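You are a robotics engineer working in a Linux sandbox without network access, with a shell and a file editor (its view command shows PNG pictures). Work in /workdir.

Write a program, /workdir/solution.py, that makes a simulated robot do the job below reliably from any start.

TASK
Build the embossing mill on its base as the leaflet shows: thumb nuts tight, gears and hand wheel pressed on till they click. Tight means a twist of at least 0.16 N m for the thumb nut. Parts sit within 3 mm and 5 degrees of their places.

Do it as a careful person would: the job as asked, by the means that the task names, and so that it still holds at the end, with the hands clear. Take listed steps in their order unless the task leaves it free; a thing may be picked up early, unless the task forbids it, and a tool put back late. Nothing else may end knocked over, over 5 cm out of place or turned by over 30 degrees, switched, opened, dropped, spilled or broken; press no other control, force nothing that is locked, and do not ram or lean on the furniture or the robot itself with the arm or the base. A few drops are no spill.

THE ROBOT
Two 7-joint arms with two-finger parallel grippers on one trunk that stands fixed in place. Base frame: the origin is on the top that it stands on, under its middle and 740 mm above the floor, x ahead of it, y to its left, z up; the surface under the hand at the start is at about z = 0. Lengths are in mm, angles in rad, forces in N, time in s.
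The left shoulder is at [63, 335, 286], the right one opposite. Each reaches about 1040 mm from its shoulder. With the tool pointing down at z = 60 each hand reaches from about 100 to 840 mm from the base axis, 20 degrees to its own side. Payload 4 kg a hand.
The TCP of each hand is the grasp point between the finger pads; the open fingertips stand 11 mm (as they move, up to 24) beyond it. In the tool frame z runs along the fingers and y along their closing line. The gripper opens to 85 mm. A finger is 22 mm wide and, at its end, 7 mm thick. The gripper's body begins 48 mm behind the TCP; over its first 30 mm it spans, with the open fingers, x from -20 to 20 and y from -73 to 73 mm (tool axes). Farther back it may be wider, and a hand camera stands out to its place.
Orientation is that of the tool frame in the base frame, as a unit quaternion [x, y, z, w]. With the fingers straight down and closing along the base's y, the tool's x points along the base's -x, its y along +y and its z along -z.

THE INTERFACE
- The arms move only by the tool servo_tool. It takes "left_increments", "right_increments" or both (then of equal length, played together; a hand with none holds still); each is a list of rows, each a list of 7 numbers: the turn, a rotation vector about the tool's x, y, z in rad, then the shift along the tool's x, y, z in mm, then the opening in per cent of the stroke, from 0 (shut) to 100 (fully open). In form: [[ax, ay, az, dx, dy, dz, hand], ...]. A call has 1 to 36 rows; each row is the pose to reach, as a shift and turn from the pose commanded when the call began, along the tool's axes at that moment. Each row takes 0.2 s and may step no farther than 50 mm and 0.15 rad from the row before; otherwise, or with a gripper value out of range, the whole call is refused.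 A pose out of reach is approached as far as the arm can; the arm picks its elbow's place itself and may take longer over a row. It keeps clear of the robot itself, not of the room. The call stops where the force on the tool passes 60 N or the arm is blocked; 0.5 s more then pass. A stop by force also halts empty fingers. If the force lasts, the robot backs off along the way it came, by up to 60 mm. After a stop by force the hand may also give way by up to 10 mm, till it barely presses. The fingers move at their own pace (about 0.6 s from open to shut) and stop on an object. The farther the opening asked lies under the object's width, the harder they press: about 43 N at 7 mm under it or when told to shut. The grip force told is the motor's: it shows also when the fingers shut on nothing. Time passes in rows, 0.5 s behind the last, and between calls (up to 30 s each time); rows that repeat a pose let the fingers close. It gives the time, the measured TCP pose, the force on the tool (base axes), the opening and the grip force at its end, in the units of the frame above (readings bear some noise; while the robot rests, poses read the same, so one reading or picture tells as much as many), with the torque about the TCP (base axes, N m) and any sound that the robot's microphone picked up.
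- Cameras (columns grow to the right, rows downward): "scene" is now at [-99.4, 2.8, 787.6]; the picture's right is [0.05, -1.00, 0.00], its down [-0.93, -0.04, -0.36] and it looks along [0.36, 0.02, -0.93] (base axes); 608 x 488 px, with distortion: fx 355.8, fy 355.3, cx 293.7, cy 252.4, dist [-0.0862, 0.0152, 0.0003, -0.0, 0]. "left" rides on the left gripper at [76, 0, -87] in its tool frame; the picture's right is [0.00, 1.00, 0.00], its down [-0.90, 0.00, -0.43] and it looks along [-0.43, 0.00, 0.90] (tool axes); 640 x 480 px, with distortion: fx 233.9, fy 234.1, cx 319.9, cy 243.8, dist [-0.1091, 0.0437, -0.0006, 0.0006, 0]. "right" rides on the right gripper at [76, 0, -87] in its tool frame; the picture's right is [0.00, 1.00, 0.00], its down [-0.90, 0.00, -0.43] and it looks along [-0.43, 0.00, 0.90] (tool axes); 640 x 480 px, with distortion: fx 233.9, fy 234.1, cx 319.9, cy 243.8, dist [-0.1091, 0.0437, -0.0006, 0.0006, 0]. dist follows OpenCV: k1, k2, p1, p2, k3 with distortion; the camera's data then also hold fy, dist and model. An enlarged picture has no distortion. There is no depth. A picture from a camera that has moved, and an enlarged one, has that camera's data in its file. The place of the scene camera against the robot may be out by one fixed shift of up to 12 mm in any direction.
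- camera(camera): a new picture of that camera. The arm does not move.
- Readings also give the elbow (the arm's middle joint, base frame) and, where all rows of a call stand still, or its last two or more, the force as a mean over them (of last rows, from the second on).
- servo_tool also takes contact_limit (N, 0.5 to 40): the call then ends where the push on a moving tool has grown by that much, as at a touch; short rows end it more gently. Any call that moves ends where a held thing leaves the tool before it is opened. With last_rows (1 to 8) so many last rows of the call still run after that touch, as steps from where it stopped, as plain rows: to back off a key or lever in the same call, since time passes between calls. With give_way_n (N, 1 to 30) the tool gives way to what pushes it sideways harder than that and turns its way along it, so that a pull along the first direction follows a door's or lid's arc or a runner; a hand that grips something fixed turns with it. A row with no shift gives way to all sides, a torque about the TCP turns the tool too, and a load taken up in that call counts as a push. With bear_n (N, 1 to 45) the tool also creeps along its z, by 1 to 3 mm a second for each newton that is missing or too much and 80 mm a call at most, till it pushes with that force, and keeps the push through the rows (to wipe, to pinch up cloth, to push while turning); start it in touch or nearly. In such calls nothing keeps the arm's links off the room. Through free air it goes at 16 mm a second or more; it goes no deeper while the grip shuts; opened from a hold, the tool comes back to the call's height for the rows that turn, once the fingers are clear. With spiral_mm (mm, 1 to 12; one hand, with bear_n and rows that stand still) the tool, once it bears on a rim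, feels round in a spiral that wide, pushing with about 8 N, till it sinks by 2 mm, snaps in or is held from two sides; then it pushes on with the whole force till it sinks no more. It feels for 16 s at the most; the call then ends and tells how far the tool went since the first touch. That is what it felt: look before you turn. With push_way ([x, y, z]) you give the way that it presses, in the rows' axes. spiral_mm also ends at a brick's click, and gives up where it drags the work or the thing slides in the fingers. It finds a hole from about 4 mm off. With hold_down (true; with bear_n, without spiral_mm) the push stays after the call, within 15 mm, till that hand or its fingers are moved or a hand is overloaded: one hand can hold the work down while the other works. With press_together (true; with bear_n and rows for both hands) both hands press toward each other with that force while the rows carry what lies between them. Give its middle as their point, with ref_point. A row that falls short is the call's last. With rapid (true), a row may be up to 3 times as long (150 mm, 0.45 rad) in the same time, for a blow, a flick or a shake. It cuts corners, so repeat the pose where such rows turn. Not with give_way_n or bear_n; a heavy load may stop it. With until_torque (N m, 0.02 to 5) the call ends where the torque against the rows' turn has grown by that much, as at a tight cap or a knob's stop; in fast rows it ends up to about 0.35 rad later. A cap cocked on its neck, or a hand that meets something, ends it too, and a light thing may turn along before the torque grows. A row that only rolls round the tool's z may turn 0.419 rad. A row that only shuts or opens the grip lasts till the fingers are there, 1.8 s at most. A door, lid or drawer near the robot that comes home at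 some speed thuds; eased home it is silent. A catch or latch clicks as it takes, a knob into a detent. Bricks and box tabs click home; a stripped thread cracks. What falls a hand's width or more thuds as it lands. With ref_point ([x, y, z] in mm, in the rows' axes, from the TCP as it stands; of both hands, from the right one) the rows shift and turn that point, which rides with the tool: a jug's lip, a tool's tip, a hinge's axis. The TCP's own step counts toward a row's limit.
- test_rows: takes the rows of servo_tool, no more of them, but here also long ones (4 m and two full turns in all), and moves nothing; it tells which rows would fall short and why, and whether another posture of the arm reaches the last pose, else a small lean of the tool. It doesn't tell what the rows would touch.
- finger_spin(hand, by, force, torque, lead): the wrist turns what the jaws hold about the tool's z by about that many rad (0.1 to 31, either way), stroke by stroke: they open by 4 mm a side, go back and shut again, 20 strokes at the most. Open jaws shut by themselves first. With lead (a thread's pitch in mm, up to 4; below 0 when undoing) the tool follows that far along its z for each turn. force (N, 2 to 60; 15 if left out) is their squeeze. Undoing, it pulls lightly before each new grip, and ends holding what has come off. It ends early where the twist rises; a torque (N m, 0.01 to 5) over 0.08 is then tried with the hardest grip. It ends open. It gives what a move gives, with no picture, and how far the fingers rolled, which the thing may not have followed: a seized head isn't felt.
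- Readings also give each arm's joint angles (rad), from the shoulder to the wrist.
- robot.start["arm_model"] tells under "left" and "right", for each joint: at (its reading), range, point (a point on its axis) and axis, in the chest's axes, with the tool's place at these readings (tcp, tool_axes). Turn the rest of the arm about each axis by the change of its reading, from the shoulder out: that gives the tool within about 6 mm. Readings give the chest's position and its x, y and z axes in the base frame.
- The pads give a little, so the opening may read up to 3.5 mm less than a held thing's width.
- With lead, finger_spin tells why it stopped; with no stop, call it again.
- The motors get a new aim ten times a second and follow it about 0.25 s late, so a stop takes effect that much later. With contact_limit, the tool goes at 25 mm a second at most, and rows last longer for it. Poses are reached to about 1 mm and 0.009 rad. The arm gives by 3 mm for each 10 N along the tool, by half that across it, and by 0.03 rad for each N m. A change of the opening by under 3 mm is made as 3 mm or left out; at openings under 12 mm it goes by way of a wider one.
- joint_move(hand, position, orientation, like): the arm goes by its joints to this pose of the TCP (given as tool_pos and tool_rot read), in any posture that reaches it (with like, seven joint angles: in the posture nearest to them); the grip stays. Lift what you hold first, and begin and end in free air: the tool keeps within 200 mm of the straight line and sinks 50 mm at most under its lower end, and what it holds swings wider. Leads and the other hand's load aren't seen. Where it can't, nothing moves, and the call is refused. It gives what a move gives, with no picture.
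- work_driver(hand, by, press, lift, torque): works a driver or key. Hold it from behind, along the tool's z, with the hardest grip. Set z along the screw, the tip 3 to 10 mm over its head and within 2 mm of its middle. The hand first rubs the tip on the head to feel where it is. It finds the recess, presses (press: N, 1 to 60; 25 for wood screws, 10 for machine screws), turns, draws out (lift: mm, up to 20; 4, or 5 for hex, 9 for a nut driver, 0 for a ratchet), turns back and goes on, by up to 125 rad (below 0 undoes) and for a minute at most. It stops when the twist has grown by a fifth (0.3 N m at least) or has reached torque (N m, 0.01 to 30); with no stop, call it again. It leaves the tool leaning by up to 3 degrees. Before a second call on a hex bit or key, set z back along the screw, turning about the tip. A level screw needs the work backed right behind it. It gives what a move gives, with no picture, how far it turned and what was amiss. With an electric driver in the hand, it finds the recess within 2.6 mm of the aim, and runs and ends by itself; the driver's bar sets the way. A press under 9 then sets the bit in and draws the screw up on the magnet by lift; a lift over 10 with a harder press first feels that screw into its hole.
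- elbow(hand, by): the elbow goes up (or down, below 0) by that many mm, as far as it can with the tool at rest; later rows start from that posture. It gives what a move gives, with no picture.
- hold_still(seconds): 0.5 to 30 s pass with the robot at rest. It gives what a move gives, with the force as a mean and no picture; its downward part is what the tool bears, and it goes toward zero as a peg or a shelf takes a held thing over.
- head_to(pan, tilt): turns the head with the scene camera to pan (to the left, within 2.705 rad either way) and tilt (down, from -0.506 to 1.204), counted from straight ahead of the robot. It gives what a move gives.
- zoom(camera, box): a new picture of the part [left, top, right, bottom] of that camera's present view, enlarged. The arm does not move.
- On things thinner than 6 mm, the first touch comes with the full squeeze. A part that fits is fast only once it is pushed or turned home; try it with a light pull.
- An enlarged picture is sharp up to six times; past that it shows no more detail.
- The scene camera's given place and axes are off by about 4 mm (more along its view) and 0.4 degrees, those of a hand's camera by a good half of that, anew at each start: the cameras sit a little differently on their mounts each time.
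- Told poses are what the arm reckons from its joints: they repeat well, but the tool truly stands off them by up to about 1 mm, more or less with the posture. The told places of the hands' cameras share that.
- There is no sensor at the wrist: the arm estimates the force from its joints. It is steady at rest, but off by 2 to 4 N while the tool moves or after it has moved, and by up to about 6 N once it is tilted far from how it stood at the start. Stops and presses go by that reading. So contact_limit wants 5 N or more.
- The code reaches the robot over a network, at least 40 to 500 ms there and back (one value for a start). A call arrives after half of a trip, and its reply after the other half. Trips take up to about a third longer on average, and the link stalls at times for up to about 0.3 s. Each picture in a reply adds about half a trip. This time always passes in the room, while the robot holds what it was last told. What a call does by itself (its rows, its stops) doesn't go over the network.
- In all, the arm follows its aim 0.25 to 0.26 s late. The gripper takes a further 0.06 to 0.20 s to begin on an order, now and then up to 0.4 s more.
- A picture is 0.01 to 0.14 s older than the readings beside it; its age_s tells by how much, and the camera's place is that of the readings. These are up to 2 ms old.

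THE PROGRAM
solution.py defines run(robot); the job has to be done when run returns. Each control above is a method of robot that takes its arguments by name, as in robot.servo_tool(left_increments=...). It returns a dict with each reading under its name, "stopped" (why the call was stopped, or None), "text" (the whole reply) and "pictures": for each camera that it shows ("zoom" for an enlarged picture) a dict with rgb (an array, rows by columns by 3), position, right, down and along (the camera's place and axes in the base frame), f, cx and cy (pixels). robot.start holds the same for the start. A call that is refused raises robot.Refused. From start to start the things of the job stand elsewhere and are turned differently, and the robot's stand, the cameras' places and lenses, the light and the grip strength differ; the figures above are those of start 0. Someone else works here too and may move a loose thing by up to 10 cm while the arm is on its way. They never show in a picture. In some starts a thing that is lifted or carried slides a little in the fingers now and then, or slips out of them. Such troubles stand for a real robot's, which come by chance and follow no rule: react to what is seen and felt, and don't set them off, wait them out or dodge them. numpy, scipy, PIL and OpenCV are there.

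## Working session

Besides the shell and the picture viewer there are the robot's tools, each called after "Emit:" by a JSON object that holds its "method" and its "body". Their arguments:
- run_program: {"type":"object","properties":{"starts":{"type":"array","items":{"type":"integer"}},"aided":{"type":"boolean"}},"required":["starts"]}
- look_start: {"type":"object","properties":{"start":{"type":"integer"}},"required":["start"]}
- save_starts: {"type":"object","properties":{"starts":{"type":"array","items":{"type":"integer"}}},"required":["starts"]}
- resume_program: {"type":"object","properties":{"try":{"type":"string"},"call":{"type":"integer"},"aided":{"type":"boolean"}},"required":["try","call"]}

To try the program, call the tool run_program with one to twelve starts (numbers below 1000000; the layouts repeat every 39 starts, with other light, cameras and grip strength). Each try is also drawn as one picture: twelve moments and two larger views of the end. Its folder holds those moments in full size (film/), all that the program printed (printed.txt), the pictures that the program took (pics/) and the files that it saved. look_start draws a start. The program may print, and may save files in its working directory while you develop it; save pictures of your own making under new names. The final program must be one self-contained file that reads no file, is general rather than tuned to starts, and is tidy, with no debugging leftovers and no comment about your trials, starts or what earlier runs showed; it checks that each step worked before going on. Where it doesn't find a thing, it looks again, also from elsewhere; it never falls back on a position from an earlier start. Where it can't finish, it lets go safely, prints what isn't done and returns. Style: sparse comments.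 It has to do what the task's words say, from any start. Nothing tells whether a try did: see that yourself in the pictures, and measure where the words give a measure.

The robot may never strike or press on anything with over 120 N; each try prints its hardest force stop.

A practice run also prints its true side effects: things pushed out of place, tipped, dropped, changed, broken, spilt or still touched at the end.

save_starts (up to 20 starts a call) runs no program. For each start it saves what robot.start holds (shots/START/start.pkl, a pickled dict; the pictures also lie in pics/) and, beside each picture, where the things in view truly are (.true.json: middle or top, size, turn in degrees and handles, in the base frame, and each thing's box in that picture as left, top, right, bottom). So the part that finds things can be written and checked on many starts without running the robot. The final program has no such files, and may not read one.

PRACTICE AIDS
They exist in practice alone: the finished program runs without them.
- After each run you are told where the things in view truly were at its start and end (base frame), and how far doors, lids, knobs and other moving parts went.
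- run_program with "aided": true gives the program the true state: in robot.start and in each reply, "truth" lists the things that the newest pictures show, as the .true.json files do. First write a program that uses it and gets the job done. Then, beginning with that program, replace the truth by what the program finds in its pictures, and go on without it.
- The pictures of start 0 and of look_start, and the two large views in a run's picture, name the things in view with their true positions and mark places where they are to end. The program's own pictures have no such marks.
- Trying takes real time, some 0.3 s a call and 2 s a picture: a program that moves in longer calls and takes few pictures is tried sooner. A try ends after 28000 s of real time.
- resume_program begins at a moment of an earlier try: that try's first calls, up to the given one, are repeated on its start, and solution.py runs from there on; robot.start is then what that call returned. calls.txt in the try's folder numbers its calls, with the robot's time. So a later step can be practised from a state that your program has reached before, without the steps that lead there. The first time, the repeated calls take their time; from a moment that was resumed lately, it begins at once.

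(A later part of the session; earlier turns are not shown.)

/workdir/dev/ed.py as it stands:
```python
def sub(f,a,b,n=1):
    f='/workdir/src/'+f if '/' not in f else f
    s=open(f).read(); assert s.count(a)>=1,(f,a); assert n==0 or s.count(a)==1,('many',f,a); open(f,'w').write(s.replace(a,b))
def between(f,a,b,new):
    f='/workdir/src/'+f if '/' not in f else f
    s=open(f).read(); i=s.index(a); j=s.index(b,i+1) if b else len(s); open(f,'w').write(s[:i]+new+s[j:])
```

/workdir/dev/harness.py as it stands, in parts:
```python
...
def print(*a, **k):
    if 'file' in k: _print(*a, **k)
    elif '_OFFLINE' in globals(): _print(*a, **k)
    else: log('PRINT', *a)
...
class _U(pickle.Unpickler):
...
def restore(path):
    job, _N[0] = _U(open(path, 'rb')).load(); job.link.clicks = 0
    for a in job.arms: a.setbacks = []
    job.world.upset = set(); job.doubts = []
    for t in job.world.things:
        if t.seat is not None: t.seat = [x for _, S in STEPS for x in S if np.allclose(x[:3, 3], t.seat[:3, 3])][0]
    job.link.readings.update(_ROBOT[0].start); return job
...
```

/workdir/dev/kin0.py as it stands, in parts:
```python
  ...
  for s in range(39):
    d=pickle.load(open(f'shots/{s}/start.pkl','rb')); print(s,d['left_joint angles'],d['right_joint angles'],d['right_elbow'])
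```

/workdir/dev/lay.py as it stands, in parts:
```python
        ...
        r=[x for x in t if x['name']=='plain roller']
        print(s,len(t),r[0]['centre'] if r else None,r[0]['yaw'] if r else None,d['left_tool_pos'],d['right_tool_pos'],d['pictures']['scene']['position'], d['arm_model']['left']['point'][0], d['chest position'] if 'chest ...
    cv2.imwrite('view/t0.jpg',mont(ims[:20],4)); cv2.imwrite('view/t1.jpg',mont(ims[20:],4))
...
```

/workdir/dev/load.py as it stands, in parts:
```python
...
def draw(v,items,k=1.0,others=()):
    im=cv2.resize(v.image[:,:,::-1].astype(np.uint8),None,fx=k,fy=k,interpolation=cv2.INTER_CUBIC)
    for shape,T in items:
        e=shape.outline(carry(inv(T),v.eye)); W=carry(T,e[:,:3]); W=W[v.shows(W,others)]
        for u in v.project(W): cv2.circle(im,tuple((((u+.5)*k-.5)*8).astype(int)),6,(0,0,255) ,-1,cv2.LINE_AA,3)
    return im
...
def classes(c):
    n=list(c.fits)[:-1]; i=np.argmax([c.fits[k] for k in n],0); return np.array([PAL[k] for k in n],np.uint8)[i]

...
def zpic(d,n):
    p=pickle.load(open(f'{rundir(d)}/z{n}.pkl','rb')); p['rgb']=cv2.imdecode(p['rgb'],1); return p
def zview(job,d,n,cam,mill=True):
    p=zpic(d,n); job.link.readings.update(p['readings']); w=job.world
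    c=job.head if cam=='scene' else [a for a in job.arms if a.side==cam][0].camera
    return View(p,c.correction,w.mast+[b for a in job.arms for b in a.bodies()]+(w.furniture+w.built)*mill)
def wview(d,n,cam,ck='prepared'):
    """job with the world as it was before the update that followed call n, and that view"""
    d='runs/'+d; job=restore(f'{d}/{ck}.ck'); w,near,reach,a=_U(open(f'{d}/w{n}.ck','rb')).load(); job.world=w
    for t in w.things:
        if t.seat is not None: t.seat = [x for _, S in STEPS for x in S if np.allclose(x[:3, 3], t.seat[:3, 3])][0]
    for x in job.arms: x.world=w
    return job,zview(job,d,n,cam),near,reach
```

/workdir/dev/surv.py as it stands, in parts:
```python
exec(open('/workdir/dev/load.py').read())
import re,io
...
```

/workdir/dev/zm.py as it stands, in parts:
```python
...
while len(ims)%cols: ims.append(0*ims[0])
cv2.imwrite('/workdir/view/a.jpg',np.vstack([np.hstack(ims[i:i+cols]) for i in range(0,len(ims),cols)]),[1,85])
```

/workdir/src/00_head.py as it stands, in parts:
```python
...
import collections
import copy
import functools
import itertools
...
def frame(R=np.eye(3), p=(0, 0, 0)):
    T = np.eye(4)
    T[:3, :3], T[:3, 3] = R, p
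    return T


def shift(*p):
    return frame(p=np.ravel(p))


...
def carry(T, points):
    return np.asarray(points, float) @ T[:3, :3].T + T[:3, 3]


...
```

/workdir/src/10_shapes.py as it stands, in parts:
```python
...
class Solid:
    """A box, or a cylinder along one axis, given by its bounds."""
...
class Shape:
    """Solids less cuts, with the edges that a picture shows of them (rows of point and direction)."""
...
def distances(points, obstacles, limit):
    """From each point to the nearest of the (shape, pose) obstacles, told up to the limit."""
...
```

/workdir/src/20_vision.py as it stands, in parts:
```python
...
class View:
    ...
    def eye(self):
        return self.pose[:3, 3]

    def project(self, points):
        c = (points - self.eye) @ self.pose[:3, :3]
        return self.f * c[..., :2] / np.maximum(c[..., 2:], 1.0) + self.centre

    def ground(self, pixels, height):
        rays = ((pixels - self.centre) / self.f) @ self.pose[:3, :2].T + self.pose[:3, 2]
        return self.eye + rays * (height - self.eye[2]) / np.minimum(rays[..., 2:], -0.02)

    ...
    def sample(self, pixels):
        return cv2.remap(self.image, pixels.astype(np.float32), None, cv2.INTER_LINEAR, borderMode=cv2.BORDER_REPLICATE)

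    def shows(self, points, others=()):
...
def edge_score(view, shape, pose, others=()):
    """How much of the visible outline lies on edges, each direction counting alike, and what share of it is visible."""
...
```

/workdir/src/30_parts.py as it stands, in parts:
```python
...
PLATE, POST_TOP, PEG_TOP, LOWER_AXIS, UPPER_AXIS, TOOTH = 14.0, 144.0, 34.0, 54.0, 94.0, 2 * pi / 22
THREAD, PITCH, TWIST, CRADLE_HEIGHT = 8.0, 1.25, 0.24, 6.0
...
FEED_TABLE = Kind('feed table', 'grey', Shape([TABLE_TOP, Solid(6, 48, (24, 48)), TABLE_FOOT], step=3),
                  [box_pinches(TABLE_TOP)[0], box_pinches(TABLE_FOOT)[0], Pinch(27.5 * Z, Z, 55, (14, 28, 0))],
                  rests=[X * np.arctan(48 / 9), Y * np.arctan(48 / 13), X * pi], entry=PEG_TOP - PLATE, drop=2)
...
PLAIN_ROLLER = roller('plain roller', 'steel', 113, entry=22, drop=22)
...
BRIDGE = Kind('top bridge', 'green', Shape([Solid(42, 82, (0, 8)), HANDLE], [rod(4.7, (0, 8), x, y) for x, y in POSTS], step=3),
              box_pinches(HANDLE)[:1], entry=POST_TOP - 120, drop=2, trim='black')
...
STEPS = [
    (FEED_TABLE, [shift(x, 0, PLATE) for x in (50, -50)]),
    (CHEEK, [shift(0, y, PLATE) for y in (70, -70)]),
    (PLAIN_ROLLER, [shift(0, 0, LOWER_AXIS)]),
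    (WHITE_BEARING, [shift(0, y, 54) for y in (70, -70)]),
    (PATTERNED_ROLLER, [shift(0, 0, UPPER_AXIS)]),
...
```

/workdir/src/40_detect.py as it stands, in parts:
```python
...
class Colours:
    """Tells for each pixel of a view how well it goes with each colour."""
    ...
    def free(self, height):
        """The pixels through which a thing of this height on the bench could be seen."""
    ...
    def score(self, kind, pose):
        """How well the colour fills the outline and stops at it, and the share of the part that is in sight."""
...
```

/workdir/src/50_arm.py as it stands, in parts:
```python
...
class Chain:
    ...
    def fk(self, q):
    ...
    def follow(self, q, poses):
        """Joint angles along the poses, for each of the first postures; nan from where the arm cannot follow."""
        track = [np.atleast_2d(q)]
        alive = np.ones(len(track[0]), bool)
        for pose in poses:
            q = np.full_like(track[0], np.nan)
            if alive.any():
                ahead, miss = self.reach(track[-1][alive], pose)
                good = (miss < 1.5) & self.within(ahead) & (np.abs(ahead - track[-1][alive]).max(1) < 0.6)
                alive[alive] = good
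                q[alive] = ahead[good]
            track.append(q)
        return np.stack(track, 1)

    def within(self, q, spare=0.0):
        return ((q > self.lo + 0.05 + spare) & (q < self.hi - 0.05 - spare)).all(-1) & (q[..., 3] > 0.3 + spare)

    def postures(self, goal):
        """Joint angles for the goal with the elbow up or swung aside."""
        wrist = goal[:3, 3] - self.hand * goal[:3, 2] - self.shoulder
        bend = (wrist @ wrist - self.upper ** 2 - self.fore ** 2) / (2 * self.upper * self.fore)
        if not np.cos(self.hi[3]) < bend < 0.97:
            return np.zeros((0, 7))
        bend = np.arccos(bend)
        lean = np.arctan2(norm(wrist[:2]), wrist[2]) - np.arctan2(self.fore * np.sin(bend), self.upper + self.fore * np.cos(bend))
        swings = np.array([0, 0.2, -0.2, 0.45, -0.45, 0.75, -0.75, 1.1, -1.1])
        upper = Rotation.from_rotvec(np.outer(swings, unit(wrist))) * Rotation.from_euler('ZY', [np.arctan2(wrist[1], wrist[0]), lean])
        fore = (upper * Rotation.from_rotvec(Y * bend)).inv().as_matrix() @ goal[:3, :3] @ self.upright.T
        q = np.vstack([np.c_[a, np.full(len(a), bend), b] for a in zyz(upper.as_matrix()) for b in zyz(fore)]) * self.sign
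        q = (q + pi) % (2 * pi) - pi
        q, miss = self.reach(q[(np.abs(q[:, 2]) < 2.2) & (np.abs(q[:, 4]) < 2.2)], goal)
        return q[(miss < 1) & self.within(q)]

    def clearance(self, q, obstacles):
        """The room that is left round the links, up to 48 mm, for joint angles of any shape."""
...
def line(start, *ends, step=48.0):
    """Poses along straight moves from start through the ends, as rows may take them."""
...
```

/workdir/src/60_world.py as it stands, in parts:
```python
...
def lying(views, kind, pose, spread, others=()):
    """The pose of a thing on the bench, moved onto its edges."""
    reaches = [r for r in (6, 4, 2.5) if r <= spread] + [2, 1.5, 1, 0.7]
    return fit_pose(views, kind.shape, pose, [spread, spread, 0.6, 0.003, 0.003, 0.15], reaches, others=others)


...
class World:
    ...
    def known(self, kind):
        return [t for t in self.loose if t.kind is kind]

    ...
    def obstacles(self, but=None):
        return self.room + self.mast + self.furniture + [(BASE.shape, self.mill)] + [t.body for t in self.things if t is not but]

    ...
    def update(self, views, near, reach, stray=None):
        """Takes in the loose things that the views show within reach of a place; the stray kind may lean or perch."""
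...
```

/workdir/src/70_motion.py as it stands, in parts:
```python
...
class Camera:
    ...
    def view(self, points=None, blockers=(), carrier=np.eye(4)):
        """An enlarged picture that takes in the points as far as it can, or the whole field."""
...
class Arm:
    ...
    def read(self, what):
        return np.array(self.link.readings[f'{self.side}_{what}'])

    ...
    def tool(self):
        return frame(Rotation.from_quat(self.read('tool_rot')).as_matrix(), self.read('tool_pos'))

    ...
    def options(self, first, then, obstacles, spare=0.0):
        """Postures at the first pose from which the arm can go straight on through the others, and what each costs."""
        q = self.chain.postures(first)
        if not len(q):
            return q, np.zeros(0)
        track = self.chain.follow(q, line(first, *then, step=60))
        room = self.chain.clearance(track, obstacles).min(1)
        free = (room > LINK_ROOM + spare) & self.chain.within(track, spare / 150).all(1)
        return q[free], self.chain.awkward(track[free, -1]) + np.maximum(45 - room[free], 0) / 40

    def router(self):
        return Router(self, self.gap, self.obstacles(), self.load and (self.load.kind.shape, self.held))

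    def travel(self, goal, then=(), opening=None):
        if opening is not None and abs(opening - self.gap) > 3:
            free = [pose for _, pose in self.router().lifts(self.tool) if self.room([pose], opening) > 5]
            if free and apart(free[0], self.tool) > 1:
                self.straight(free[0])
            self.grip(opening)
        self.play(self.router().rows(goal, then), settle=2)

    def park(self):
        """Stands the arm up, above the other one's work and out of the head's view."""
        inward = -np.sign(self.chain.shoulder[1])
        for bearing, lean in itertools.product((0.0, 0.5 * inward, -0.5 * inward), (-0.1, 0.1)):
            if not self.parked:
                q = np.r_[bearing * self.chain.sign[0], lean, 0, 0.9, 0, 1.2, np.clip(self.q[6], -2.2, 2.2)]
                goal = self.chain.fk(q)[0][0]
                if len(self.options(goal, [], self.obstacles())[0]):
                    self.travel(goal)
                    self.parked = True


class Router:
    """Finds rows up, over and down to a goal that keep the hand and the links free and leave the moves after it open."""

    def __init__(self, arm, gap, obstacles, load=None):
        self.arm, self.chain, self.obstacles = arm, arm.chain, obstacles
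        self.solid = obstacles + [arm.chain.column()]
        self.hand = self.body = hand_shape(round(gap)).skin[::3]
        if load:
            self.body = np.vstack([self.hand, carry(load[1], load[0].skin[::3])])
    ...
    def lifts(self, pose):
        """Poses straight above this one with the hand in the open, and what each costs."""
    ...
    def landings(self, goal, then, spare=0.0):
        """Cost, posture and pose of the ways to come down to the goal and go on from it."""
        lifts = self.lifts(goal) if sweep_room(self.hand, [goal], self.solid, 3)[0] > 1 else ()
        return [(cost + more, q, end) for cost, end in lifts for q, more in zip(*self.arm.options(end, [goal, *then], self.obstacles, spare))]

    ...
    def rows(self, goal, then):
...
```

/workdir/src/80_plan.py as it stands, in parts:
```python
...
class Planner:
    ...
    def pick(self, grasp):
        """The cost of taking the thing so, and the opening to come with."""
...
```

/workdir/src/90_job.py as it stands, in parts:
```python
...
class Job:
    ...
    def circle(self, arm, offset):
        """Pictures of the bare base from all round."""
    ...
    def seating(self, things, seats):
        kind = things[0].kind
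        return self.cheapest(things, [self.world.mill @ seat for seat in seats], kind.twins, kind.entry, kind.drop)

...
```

```bash
cd /workdir && export OMP_NUM_THREADS=1 && dev/l 029_start33 0 11 200 | head -14; echo; dev/l 029_start8 79 92 220 | head -24; echo; dev/l 029_start27 100 135 220 | grep -v "^[0-9]* sv" | cut -c1-330; echo; grep -E "yellow" runs/029_start32/log.txt | sed -e "s/.*\(('yellow[^)]*)\).*/\1/" | cut -c1-120 | uniq | head
```

```text
3 sv left 14 {} [525.1, 328.7, 794.2] gap 85.3 F [1.3, -1.9, -3.5]  
4 sv right 7 {} [253.2, 160.0, 265.6] gap 85.3 F [-0.1, -0.8, -0.6]  
6 sv right 14 {} [283.7, 105.6, 196.8] gap 85.3 F [-1.0, -0.1, -0.6]  
8 sv right 15 {} [290.7, 173.9, 223.5] gap 85.3 F [-0.9, -1.6, -0.8]  
10 sv right 14 {} [242.3, 193.9, 193.7] gap 85.3 F [-1.7, 0.3, -0.9]  
11 Traceback (most recent call last):
 File "solution.py", line 2094, in run
 exec(open('/workdir/dev/exp.py').read(), globals())
 ~~~~^^^^^^^^^^^^^^^^^^^^^^^^^^^^^^^^^^^^^^^^^^^^^^^
 File "<string>", line 1, in <module>
 File "solution.py", line 1699, in prepare
 world.face_triangle(self.calibrate(self.use(arm)))
 ~~~~~~~~^^^^^
 File "solution.py", line 1662, in use

79 STEREO 1 white bearing [326.14 44.77 25. ] [67, 69, 71, 73, 75, 77, 79] [([231.0, 554.0, 20.0], 0), ([301.0, 58.0, 56.0], 90)]
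79 ===== drop top bridge
79 choose ('top bridge', 'left', 3.62, 'grasp', ([ 0. , 3.23, 38.35, 122.05, -122.05, 10.67]), 'tilt', 10, 'open', (32.0), 'rel', 0.0, ([ 0., 0., 120.])) (0.1s)
80 sv left 1 {'cl': 40} [350.5, 4.9, 247.9] gap 31.9 F [-0.8, 1.9, 0.1]  
81 sv left 9 {} [508.2, -203.6, 123.5] gap 31.9 F [0.2, 0.2, 0.1]  
82 update 17 [('top bridge', 511.7, -203.9, 16.5, 104, 'r0t0', 1.79)]
82 choose ('top bridge', 'left', 2.36, 'grasp', ([ 0. , 3.22, 38.34, 122.07, -122.07, 10.64]), 'tilt', 10, 'open', (32.0), 'rel', 0.0, ([ 0., 0., 120.])) (0.2s)
83 sv left 2 {} [508.7, -205.3, 41.0] gap 31.9 F [0.0, 0.1, 0.2]  
84 sv left 1 {'cl': 9} [508.5, -204.3, 38.8] gap 31.9 F [0.8, -0.6, 0.5]  
85 sv left 1 {'cl': 40} [509.1, -204.6, 40.7] gap 16.0 F [-0.3, 0.1, 2.3]  
86 sight_load 0.7 moved [-0.95 -0.92 1.83] [-0.03 -0.32 0.06] at [-1.64 -0.92 24.39]
87 sv left 8 {} [408.1, -311.8, 79.2] gap 16.0 F [2.1, 1.4, -2.3]  
88 sv left 1 {'cl': 40} [407.9, -311.1, 80.0] gap 32.3 F [1.0, 1.2, 1.2]  
89 sv left 4 {} [408.0, -311.4, 139.8] gap 32.3 F [0.3, 1.2, 1.5]  
90 sv left 1 {'cl': 40} [408.0, -311.2, 139.5] gap 84.7 F [0.2, 1.0, 1.6]  
90 ===== drop feed table
90 choose ('feed table', 'left', 3.31, 'grasp', ([ 0. , -0. , 55.64, -127.26, 127.26, 0.04]), 'tilt', 0, 'open', (70.0), 'rel', 0.0, ([50., 0., 14.])) (0.2s)
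91 sv left 1 {'cl': 40} [408.0, -311.2, 139.5] gap 69.9 F [0.3, 1.2, 1.5]  
91 PRINT the left arm has no free way; trying another way
91 choose ('feed table', 'left', 3.74, 'grasp', ([ 0. , -0. , 55.64, -127.26, -127.26, -0.04]), 'tilt', 0, 'open', (70.0), 'rel', 0.0, ([50., 0., 14.])) (0.2s)
91 PRINT the left arm has no free way; trying another way
91 choose ('feed table', 'left', 4.81, 'grasp', ([ 0. , -0. , 55.64, -127.26, 127.26, 0.04]), 'tilt', 0, 'open', (70.0), 'rel', 0.0, ([50., 0., 14.])) (0.3s)
91 PRINT the left arm has no free way; trying another way
91 choose ('feed table', 'left', 5.24, 'grasp', ([ 0. , -0. , 55.64, -127.26, -127.26, -0.04]), 'tilt', 0, 'open', (70.0), 'rel', 0.0, ([50., 0., 14.])) (0.3s)

100 choose ('side cheek', 'left', 3.97, 'grasp', ([ 0.1 , -0. , 53.61, 0. , -179.82, -0. ]), 'tilt', 0, 'open', (36.0), 'rel', 0.0, ([ 0., 70., 14.])) (0.5s)
103 update 17 [('side cheek', 501.0, 475.4, 19.8, 135, 'r0t0', 1.74)]
103 choose ('side cheek', 'left', 2.72, 'grasp', ([ 0.09, -0. , 53.61, -0. , -179.85, -0. ]), 'tilt', 0, 'open', (36.0), 'rel', 0.0, ([ 0., 70., 14.])) (1.0s)
107 sight_load 0.81 moved [ 0.14 0.64 -1.01] [-0.02 -0.15 0.08] at [ 0.14 0.64 32.6 ]
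109 sight_load 0.89 moved [-0.58 -0.49 0.09] [ 0.03 -0.03 0.12] at [-0.44 0.15 32.69]
110 sight_seat (([ 0.28, 0.16, 0.61, 0.13, -0.09, -0.01]), 'part', ([ 0.06, 0.55, 148.14, -0.14, 0.26, -0.17])) (1.1s)
112 advance (True, (110.0, 112.5, 4, 8), 'part', ([ -0.56, -0.55, 109.84, -0.14, 0.26, -0.17])) (4.1s)
113 advance (True, (0.4, 10.5, 45, 15), 'part', ([-0.43, -0.02, 0.24, -0.13, 0.14, -0.28])) (9.8s)
116 offset ('side cheek', 0.86, ([-0.61, -0.49, -0.56, -0.03, 0.42, 0.28])) (0.8s)
116 ===== 5 plain roller
116 choose ('plain roller', 'left', 5.2, 'grasp', ([ 7.04, -14.99, 19.9 , 116.7 , -116.7 , -20.02]), 'tilt', 19, 'open', 47.2, 'rel', 18.0, ([ 0., 0., 54.])) (5.3s)
119 update 15 [('patterned roller', 486.2, 39.0, 21.3, 4, 'r0t0', 1.27)]
120 update 15 [('patterned roller', 486.1, 38.9, 21.4, 4, 'r0t0', 1.3), ('pressure pad', 238.1, 134.3, 4.0, 158, 'r0t0', 1.05), ('black bearing', 329.2, 239.3, 9.1, 29, 'r0t0', 0.95)]
120 PRINT SEARCH
127 update 16 [('pressure pad', 541.2, 312.2, 3.9, 156, 'r0t0', 1.73), ('blue gear', 612.4, -260.7, 6.0, 12, 'r0t0', 1.71), ('black bearing', 103.9, 224.5, 8.8, 91, 'r0t0', 1.7), ('thumb nut', 317.3, -449.2, 8.9, 0, 'r0t
127 choose ('plain roller', 'right', 8.62, 'grasp', ([ 0. , 29.12, 16.38, 100.83, 100.83, -41.78]), 'tilt', 45, 'open', 47.2, 'rel', 0.0, 'RELOCATE') (30.4s)
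130 update 16 [('patterned roller', 485.2, 39.1, 20.5, 4, 'r0t0', 1.02), ('plain roller', 414.0, 26.1, 18.9, 4, 'r0t0', 0.96)]
131 update 16 [('plain roller', 414.0, 25.1, 20.6, 4, 'r0t0', 1.22), ('patterned roller', 484.6, 39.5, 21.0, 4, 'r0t0', 1.04)]
131 choose ('plain roller', 'right', 4.13, 'grasp', ([ 7.05, -15.1 , 19.94, -116.64, -116.55, 19.74]), 'tilt', 19, 'open', 47.2, 'rel', 18.0, ([ 0., 0., 54.])) (3.4s)
133 update 16 [('patterned roller', 485.6, 39.3, 21.1, 4, 'r0t0', 1.35), ('plain roller', 414.1, 25.9, 20.4, 4, 'r0t0', 1.33)]
133 choose ('plain roller', 'right', 3.92, 'grasp', ([ 7.05, -15.09, 19.94, -116.65, -116.56, 19.76]), 'tilt', 19, 'open', 47.2, 'rel', 18.0, ([ 0., 0., 54.])) (3.2s)

('yellow gear', 109.7, 23.8, 6.0, 9, 'r0t0', 1.17)
('yellow gear', 106.8, 19.5, 6.1, 13, 'r0t0', 1.44)
('yellow gear', 56.9, 41.0, 6.2, 8, 'r0t0', 1.6)
[158 301s r509] ===== drop yellow gear
('yellow gear', 56.3, 42.9, 6.3, 8, 'r0t0', 1.58)
[160 324s r576] PRINT skip no hand can take the yellow gear
```

View /workdir/runs/029_start33/film.png

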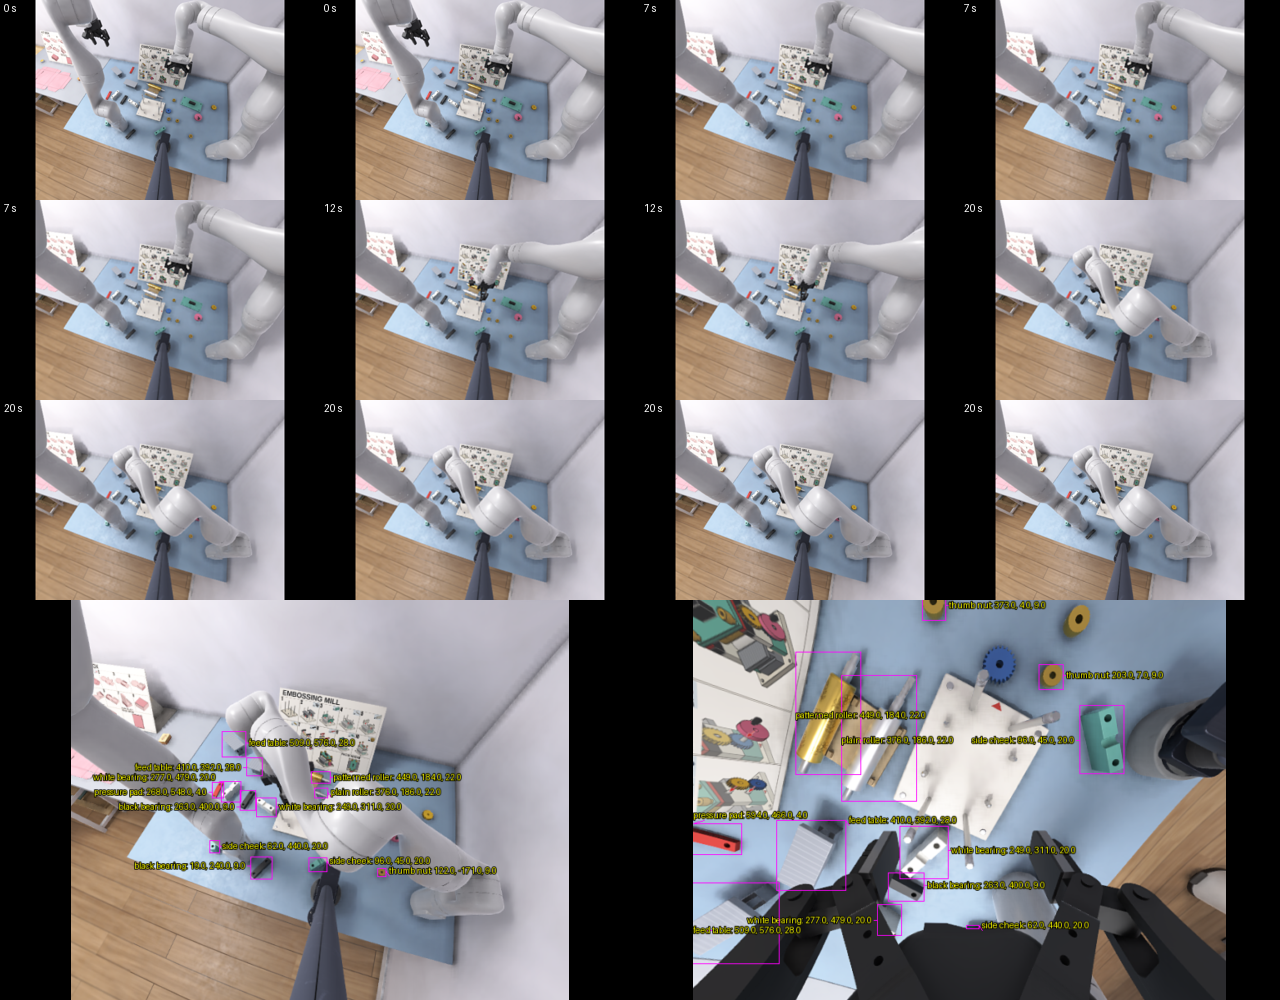

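```bash
cd /workdir && export OMP_NUM_THREADS=1 && cat > /tmp/t.py <<'E'
exec(open('/workdir/dev/load.py').read())
ims=[]
for d,n,cam in (('029_start27',119,'left'),('029_start27',130,'right'),('029_start27',133,'right')):
    job,v,near,reach=wview(d,n,cam); w=job.world
    c=Colours(v,functools.partial(w.over_bench,margin=8))
    for t in w.known(PLAIN_ROLLER):
        p=lying([v],PLAIN_ROLLER,t.pose,4); print(d,n,t.middle,carry(p,t.kind.shape.mid),c.score(t.kind,p),edge_score(v,t.kind.shape,p))
    ims.append(np.hstack([draw(v,[(t.kind.shape,p)]),cv2.cvtColor(np.uint8(255*c.fits['steel']*(.5+.5*c.free(38))),cv2.COLOR_GRAY2BGR),classes(c)]))
im=np.vstack(ims); cv2.imwrite('/workdir/view/a.jpg',cv2.resize(im,None,fx=.8,fy=.8,interpolation=cv2.INTER_AREA))
job,v,near,reach=wview('029_start8',82,'left'); w=job.world
zview(job,'029_start8',86,'left'); arm=job.arms[0]; T=arm.tool; G=frame(T[:3,:3],(408,-311.2,139.5))
p=zpic('029_start8',[n for n in range(92,101) if os.path.exists(f'runs/029_start8/z{n}.pkl')][0])
q=arm.chain.follow(arm.q,line(T,shift(0,0,60)@T,G))[0][-1]; print(q)
job.link.readings.update({'left_joint angles':q,'left_tool_pos':G[:3,3]})
w.things=[t for t in w.things if t.kind is not BRIDGE]
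for o in arm.obstacles():
    c=arm.chain.clearance(q,[o])
    if c<30: print(c,o[0].box.lo,o[0].box.hi,o[1][:3,3])
r=arm.router(); print([(round(c,2),p[2,3],r.follow(q,line(G,p)) is not None) for c,p in r.lifts(G)],r.least)
E
python3 /tmp/t.py; dev/l 029_start8 92 100 200 | grep -v -E "choose|PRINT"
```

```text
029_start27 119 [415.92  24.74  21.48] [414.46  25.51  20.71] (np.float32(0.5331375), np.float32(0.9578613)) (np.float64(0.5818476884617257), 0.8881987577639752)
029_start27 130 [419.71  24.57  15.47] [417.12  23.81  15.65] (np.float32(0.26054835), np.float32(1.0)) (np.float64(0.18495217856029977), 1.0)
029_start27 133 [413.97  25.15  20.64] [414.02  25.87  19.58] (np.float32(0.64880514), np.float32(0.98559535)) (np.float64(0.7150244557530411), 0.928125)
92 sv left 1 {'cl': 40} [408.0, -311.2, 139.4] gap 36.1 F [0.0, 1.1, 1.6]  
92 ===== drop pressure pad
92 ===== drop thumb nut
93 sv left 1 {'cl': 40} [408.0, -311.2, 139.4] gap 42.2 F [0.1, 1.3, 1.3]  
94 sv left 7 {} [241.7, -190.5, 113.9] gap 42.2 F [1.5, 0.0, 0.2]  
95 update 16 [('thumb nut', 240.4, -191.7, 8.8, 0, 'r0t0', 1.71), ('hand wheel', 176.4, -200.9, 20.7, -177, 'r0t0', 1.62)]
96 sv left 2 {} [239.8, -191.4, 48.0] gap 42.2 F [0.2, -0.2, 1.0]  
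97 sv left 1 {'cl': 9} [241.3, -191.6, 28.4] gap 42.2 F [0.5, -0.5, 1.0]  
98 sv left 1 {'cl': 40} [241.2, -192.9, 29.0] gap 25.5 F [0.4, -0.7, 1.8]  
99 sight_load 0.92 moved [-0.82 -0.52 0.19] [-0.01 0.72 -0. ] at [-0.89 -0.54 19.92]
100 sv left 1 {'cl': 40} [241.1, -192.6, 28.6] gap 85.1 F [-0.6, 0.3, -0.4]  Traceback (most recent call last):
  File "/tmp/t.py", line 11, in <module>
    zview(job,'029_start8',86,'left'); arm=job.arms[0]; T=arm.tool; G=frame(T[:3,:3],(408,-311.2,139.5))
    ~~~~~^^^^^^^^^^^^^^^^^^^^^^^^^^^^
  File "<string>", line 33, in zview
  File "<string>", line 31, in zpic
  File "<string>", line 29, in rundir
IndexError: list index out of range
```

View /workdir/view/a.jpg

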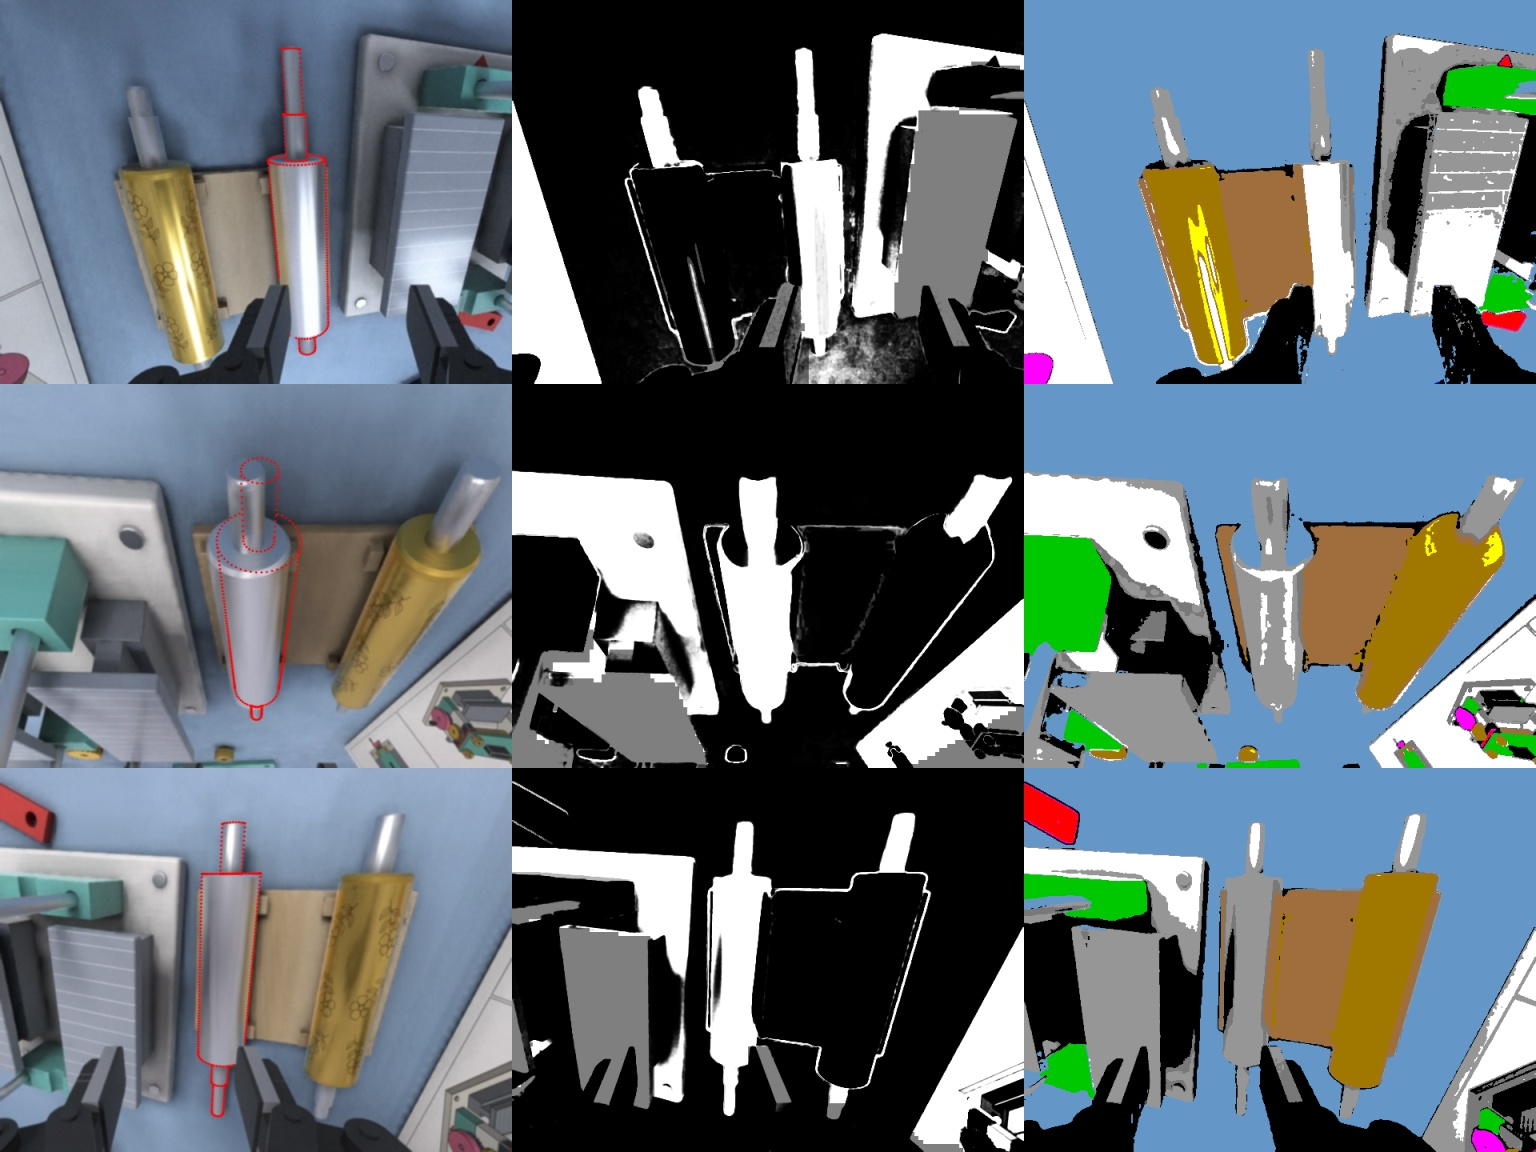

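```bash
cd /workdir && export OMP_NUM_THREADS=1 && python3 - <<'E'
exec(open('dev/ed.py').read())
between('30_parts.py','CRADLE = ',None,'''CRADLE = Shape([Solid(54, 52, (0, CRADLE_HEIGHT), edged=False)] +
               [Solid((x - 4, x + 4), (y - 6, y + 6), (0, 9), edged=False) for x in (-52, -20, 20, 52) for y in (-40, 40)])
''')
E
cat > /tmp/t.py <<'E'
exec(open('/workdir/dev/load.py').read())
job,v,near,reach=wview('029_start8',82,'left'); w=job.world
zview(job,'runs/029_start8',86,'left'); arm=job.arms[0]; T=arm.tool; G=frame(T[:3,:3],(408,-311.2,139.5))
q0=arm.q
for name,Q in (('a',arm.chain.follow(arm.q,line(T,shift(0,0,60)@T,G))[0][-1]),):
  q=Q; print(q0,q)
  job.link.readings.update({'left_joint angles':q,'left_tool_pos':G[:3,3]})
  w.things=[t for t in w.things if t.kind is not BRIDGE]
  for o in arm.obstacles():
    c=arm.chain.clearance(q,[o])
    if c<40: print(c,o[0].box.lo,o[0].box.hi,o[1][:3,3])
  r=arm.router(); print([(round(c,2),p[2,3],r.follow(q,line(G,p)) is not None) for c,p in r.lifts(G)],r.least)
  print(arm.other.q, arm.other.tool[:3,3], arm.other.chain.fk(arm.other.q)[1][0])
  plan=job.seating(w.known(FEED_TABLE),STEPS[0][1][1:]); print(plan.arm.side, plan.pick[:3,3])
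  above=shift(0,0,85)@plan.pick
  tg=r.landings(above,[plan.pick]); print(len(tg)); 
  for t in sorted(tg,key=lambda t:t[0])[:6]: print(t[0],t[1],t[2][2,3])
  try: print(len(r.rows(above,[plan.pick])))
  except Trouble as e: print(e)
E
python3 /tmp/t.py
```

```text
[ 0.79  1.19 -0.46  0.8   0.64  1.2  -1.45] [nan nan nan nan nan nan nan]
-1.0 [  452.49 -2000.   -2000.  ] [ 952.49 2000.   2000.  ] [297.26 110.25   0.04]
-1.0 [-2000.   -1098.91 -2000.  ] [2000.   -598.91 2000.  ] [297.26 110.25   0.04]
-1.0 [200.   642.51   0.  ] [ 452.49 2000.    290.  ] [297.26 110.25   0.04]
-1.0 [-502.71  622.51    0.  ] [ 452.49 2000.     60.  ] [297.26 110.25   0.04]
-1.0 [-47.   -46.87   0.  ] [ 46.48  46.87 100.  ] [0. 0. 0.]
-1.0 [-75. -28.  92.] [ 82.  28. 118.] [0. 0. 0.]
-1.0 [-200.  -70.  650.] [-50.  70. 850.] [0. 0. 0.]
-1.0 [-32.   -31.91   0.  ] [ 31.64  31.91 574.44] [ -9.63  -2.71 100.  ]
-1.0 [   0. -211.    0.] [110. 211. 297.] [557.26 102.27  -0.  ]
-1.0 [-56. -52.   0.] [56. 52.  9.] [461.66 148.8    0.  ]
-1.0 [-79.6 -94.6   0. ] [ 79.6  94.6 144. ] [297.26 110.25   0.04]
-1.0 [-42. -10.   0.] [42. 10. 40.] [303.44 291.88  -0.07]
-1.0 [-42. -10.   0.] [42. 10.  8.] [258.8  370.18  -0.09]
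-1.0 [-28.   -27.92   0.  ] [27.69 27.92 40.  ] [ 177.19 -199.97   -0.  ]
-1.0 [-42. -10.   0.] [42. 10.  8.] [576.96 413.97  -0.05]
-1.0 [-12.8  -12.76   0.  ] [12.66 12.76 18.  ] [117.36  -5.8   -0.01]
-1.0 [-42. -10.   0.] [42. 10. 18.] [149.92 223.86  -0.09]
-1.0 [-12.8  -12.76   0.  ] [12.66 12.76 18.  ] [487.08 -18.85  -0.04]
-1.0 [-12.8  -12.76   0.  ] [12.66 12.76 18.  ] [ 409.84 -298.35   -0.02]
-1.0 [-12.8  -12.76   0.  ] [12.66 12.76 18.  ] [ 241.43 -191.09    0.  ]
-1.0 [-42. -10.   0.] [42. 10. 18.] [329.01 560.62  -0.04]
-1.0 [-42. -10.   0.] [42. 10. 40.] [173.17 368.48  -0.03]
-1.0 [-27. -57.   0.] [27. 57. 55.] [347.26 110.26  14.03]
-1.0 [-16.25 -95.   -16.3 ] [16.25 83.   16.12] [498.07 146.79  20.95]
-1.0 [-27. -57.   0.] [27. 57. 55.] [439.16 436.33  -0.31]
-1.0 [-21.3  -21.24   0.  ] [21.06 21.24 12.  ] [202.78 -16.16  -0.01]
-1.0 [-21.3  -21.24   0.  ] [21.06 21.24 12.  ] [384.16  -7.48   0.19]
-1.0 [-42. -10.   0.] [42. 10. 40.] [426.47 141.28  -0.03]
-1.0 [-72.   -65.82   0.  ] [ 65.26  65.82 335.  ] [  60.1 -330.     0. ]
-1.0 [-58.   -57.84   0.  ] [ 57.35  57.84 465.79] [  63.02 -334.44  285.9 ]
-1.0 [-52.   -51.85   0.  ] [ 51.42  51.85 354.42] [  23.46 -361.29  703.96]
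-1.0 [-47.   -46.87   0.  ] [ 46.48  46.87 167.4 ] [ 244.62 -327.04  924.8 ]
-1.0 [ -58.   -75.5 -175. ] [102.    75.5   11.01] [ 525.6 -327.5  795.7]
[(np.float64(0.0), np.float64(139.5), False), (np.float64(0.04), np.float64(150.0), False), (np.float64(0.2), np.float64(200.0), False), (np.float64(0.37), np.float64(250.0), False), (np.float64(0.6), np.float64(320.0), False), (np.float64(0.94), np.float64(420.0), False)] -0.5
[ 0.58 -0.12  0.41  0.9   0.19  1.21 -2.06] [ 525.6 -327.5  795.7] [[  60.1  -330.    157.6 ]
 [  63.02 -334.44  285.9 ]
 [  45.49 -353.71  494.75]
 [  23.46 -361.29  703.96]
 [ 169.68 -336.59  850.53]
 [ 244.62 -327.04  924.8 ]
 [ 396.82 -327.47  855.11]]
left [439.12 436.3   55.32]
77
0.012406629866650906 [-0.28  0.42  0.    1.93  0.    0.79  0.46] 140.32068144125424
0.18821988563091596 [ 0.05  0.43  0.44  1.95 -0.25  0.81  0.71] 140.32068144125424
0.21110723855791716 [-0.28  0.32  0.    1.84  0.    0.98  0.46] 200.0
0.21298868820755693 [-0.59  0.46 -0.44  1.92  0.26  0.81  0.2 ] 140.32068144125424
0.3778766160517656 [-0.28  0.26  0.    1.75  0.    1.13  0.46] 250.0
0.40847388985629424 [ 0.12  0.34  0.52  1.86 -0.2   1.    0.67] 200.0Traceback (most recent call last):
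  File "/tmp/t.py", line 18, in <module>
    try: print(len(r.rows(above,[plan.pick])))
                   ~~~~~~^^^^^^^^^^^^^^^^^^^
  File "/workdir/src/70_motion.py", line 281, in rows
    leg = self.leg(start, q, posture, end)
  File "/workdir/src/70_motion.py", line 245, in leg
    at = np.linspace(0, rows[-1], 2 * int(rows[-1]) + 3)
                                      ~~~^^^^^^^^^^
ValueError: cannot convert float NaN to integer
```

```bash
cd /workdir && export OMP_NUM_THREADS=1 && cat > /tmp/t.py <<'E'
exec(open('/workdir/dev/load.py').read())
job,v,near,reach=wview('029_start8',82,'left'); w=job.world
zview(job,'runs/029_start8',86,'left'); arm=job.arms[0]; T=arm.tool; G=frame(T[:3,:3],(408,-311.2,139.5))
q=arm.q[None]
for p in line(T,G): q,m=arm.chain.reach(q,p,4); print(q,m)
q=q[0]
job.link.readings.update({'left_joint angles':q,'left_tool_pos':G[:3,3]})
w.things=[t for t in w.things if t.kind is not BRIDGE]
for o in arm.obstacles():
    c=arm.chain.clearance(q,[o])
    if c<40: print(c,o[0].box.lo,o[0].box.hi,o[1][:3,3])
r=arm.router(); print([(round(c,2),p[2,3],r.follow(q,line(G,p)) is not None) for c,p in r.lifts(G)],r.least)
plan=job.seating(w.known(FEED_TABLE),STEPS[0][1][1:]); print(plan.arm.side, plan.pick[:3,3])
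above=shift(0,0,85)@plan.pick
cnt=collections.Counter()
lg=r.leg; fo=r.follow
def leg(*a):
    x=lg(*a); cnt['leg',len(a),x is not None]+=1; return x
def follow(q,poses):
    t=arm.chain.follow(q,poses)[0]; bad=np.flatnonzero(np.isnan(t[:,0])); x=fo(q,poses); cnt['follow',x is not None, bad[0] if len(bad) else -1]+=1; return x
r.leg=leg; r.follow=follow
try: print(len(r.rows(above,[plan.pick])))
except Trouble as e: print(e)
print(cnt)
E
python3 /tmp/t.py
```

```text
[[ 0.86  1.18 -0.47  0.73  0.63  1.28 -1.47]] [0.]
[[ 0.93  1.18 -0.47  0.62  0.62  1.37 -1.47]] [0.]
[[ 1.01  1.21 -0.47  0.46  0.61  1.48 -1.47]] [0.]
[[ 1.12  1.3  -0.45  0.16  0.61  1.66 -1.41]] [0.]
[(np.float64(0.0), np.float64(139.5), True), (np.float64(0.04), np.float64(150.0), False), (np.float64(0.2), np.float64(200.0), False), (np.float64(0.37), np.float64(250.0), False), (np.float64(0.6), np.float64(320.0), False), (np.float64(0.94), np.float64(420.0), False)] 10.0
left [439.12 436.3   55.32]
25
Counter({('follow', False, np.int64(1)): 265, ('leg', 3, True): 220, ('leg', 3, False): 182, ('leg', 4, True): 42, ('leg', 4, False): 19, ('follow', True, -1): 3})
```

```bash
cd /workdir && export OMP_NUM_THREADS=1 && python3 - <<'E'
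exec(open('dev/ed.py').read())
sub('50_arm.py','''        alive = np.ones(len(track[0]), bool)
''','''        alive, least = np.ones(len(track[0]), bool), np.minimum(self.margin(track[0]) - 0.02, 0)
''')
sub('50_arm.py','self.within(ahead) &','(self.margin(ahead) > least[alive]) &')
between('50_arm.py','    def within(','    def postures','''    def margin(self, q):
        """How far the joints may still turn before they come near a stop or stretch the arm."""
        return np.minimum(np.minimum(q - self.lo, self.hi - q).min(-1) - 0.05, q[..., 3] - 0.3)

''')
sub('50_arm.py','(miss < 1) & self.within(q)]','(miss < 1) & (self.margin(q) > 0)]')
sub('70_motion.py','self.chain.within(track, spare / 150).all(1)','(self.chain.margin(track).min(1) > spare / 150)')
between('70_motion.py','        for bearing, lean in itertools.product((0.0','class Router','''        for bearing, lean in itertools.product((0.0, 0.5 * inward, -0.5 * inward), (-0.1, 0.1)):
            if not self.parked:
                q = np.r_[bearing * self.chain.sign[0], lean, 0, 0.9, 0, 1.2, np.clip(self.q[6], -2.2, 2.2)]
                with contextlib.suppress(Trouble):
                    self.travel(self.chain.fk(q)[0][0])
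                    self.parked = True


''')
sub('00_head.py','import copy\n','import contextlib\nimport copy\n')
E
grep -n "within" src/*.py dev/dry*.py dev/ups.py | head; cat > /tmp/st.py <<'E'
def relief(views):
    """Points in space for the edges in the first view: at the height where the other views, from close by, agree with it."""
    first = views[0]
    rows, columns = np.nonzero(cv2.Canny(np.uint8(first.image), 14, 36))
    pixels = np.c_[columns, rows][::2].astype(float)
    pixels = pixels[first.shows(first.ground(pixels, POST_TOP + 30))]
    patches = pixels[:, None] + np.array(list(itertools.product((-2, 0, 2), repeat=2)))

    def pattern(view, where):
        colours = view.sample(where)
        return colours - colours.mean(1, keepdims=True)

    top = first.eye[2]
    heights = top - 1 / np.linspace(1 / (top + 8), 1 / max(top - POST_TOP - 40, 120), 130)
    wanted, rays = pattern(first, patches), first.ground(patches, top - 1) - first.eye
    costs = np.array([sum(np.abs(pattern(v, v.project(first.eye + rays * (top - z))) - wanted).mean((1, 2)) for v in views[1:]) for z in heights])
    best = costs.argmin(0)
    rival = np.where(np.abs(np.arange(len(heights))[:, None] - best) > 5, costs, np.inf).min(0)
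    sure = costs.min(0) < 0.7 * rival
    return (first.eye + rays[:, 4] * (top - heights[best])[:, None])[sure], pixels[sure]
E
cat > /tmp/t.py <<'E'
exec(open('/workdir/dev/load.py').read())
exec(open('/tmp/st.py').read())
def sview(f):
    d=os.path.dirname(f); job=restore(d+'/prepared.ck'); W,name,place,side,ns,truth,wn=_U(open(f,'rb')).load()
    w=_U(open(f'{d}/w{wn}.ck','rb')).load()[0]; job.world=w
    for x in job.arms: x.world=w
    return job,[k for k,_ in STEPS if k.name==name][0],place,[zview(job,d,n,side) for n in ns],truth
if __name__=='__main__':
  ims=[]
  for f in ['3/s1','3/s2','8/s1','28/s0','29/s1','31/s0']:
    job,kind,place,views,truth=sview(f'runs/029_start{f}.ck'); w=job.world
    t=time.time(); P,px=relief([views[i] for i in (0,1,4,5,6)][:1]+views[4:]); print(f,kind.name,len(P),time.time()-t, views[0].eye, views[0].f)
    d=distances(P,w.obstacles(),10); new=(d>3.5)&(P[:,2]>4)
    a=views[0].image[:,:,::-1].astype(np.uint8); b=a//3
    col=cv2.applyColorMap(np.uint8(np.clip(P[:,2]/150,0,1)*255)[None],cv2.COLORMAP_JET)[0]
    for u,c,n in zip(px.astype(int),col,new): cv2.circle(b,tuple(u.tolist()),2 if n else 0,c.tolist() if n else (150,150,150),-1)
    ims.append(np.hstack([a,b]))
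  im=np.vstack([np.hstack(ims[i:i+2]) for i in (0,2,4)]); cv2.imwrite('/workdir/view/a.jpg',cv2.resize(im,None,fx=.75,fy=.75,interpolation=cv2.INTER_AREA))
E
cp /tmp/t.py dev/stv.py; python3 /tmp/t.py
```

```text
src/20_vision.py:53:    """For each visible edge point: the picture's edge within reach (mm) across it, and how clear that is."""
src/60_world.py:198:        """Takes in the loose things that the views show within reach of a place; the stray kind may lean or perch."""
dev/dry.py:42:            if z[k]<P[0,3,2]+0.05 or not arm.chain.within(c[k])[0]: break
3/s1 white bearing 6105 2.573693037033081 [309.05 194.06 303.17] 437.2
3/s2 plain roller 5193 2.1395294666290283 [305.08 -34.3  340.04] 418.7
8/s1 white bearing 5583 2.564061403274536 [397.35  17.96 332.5 ] 419.9
28/s0 feed table 9574 3.4833600521087646 [461.62  15.64 339.16] 419.8
29/s1 white bearing 4169 2.412508964538574 [238.52  76.1  338.57] 421.1
31/s0 black bearing 6692 2.6360223293304443 [ 476.17 -204.13  335.06] 418.8
```

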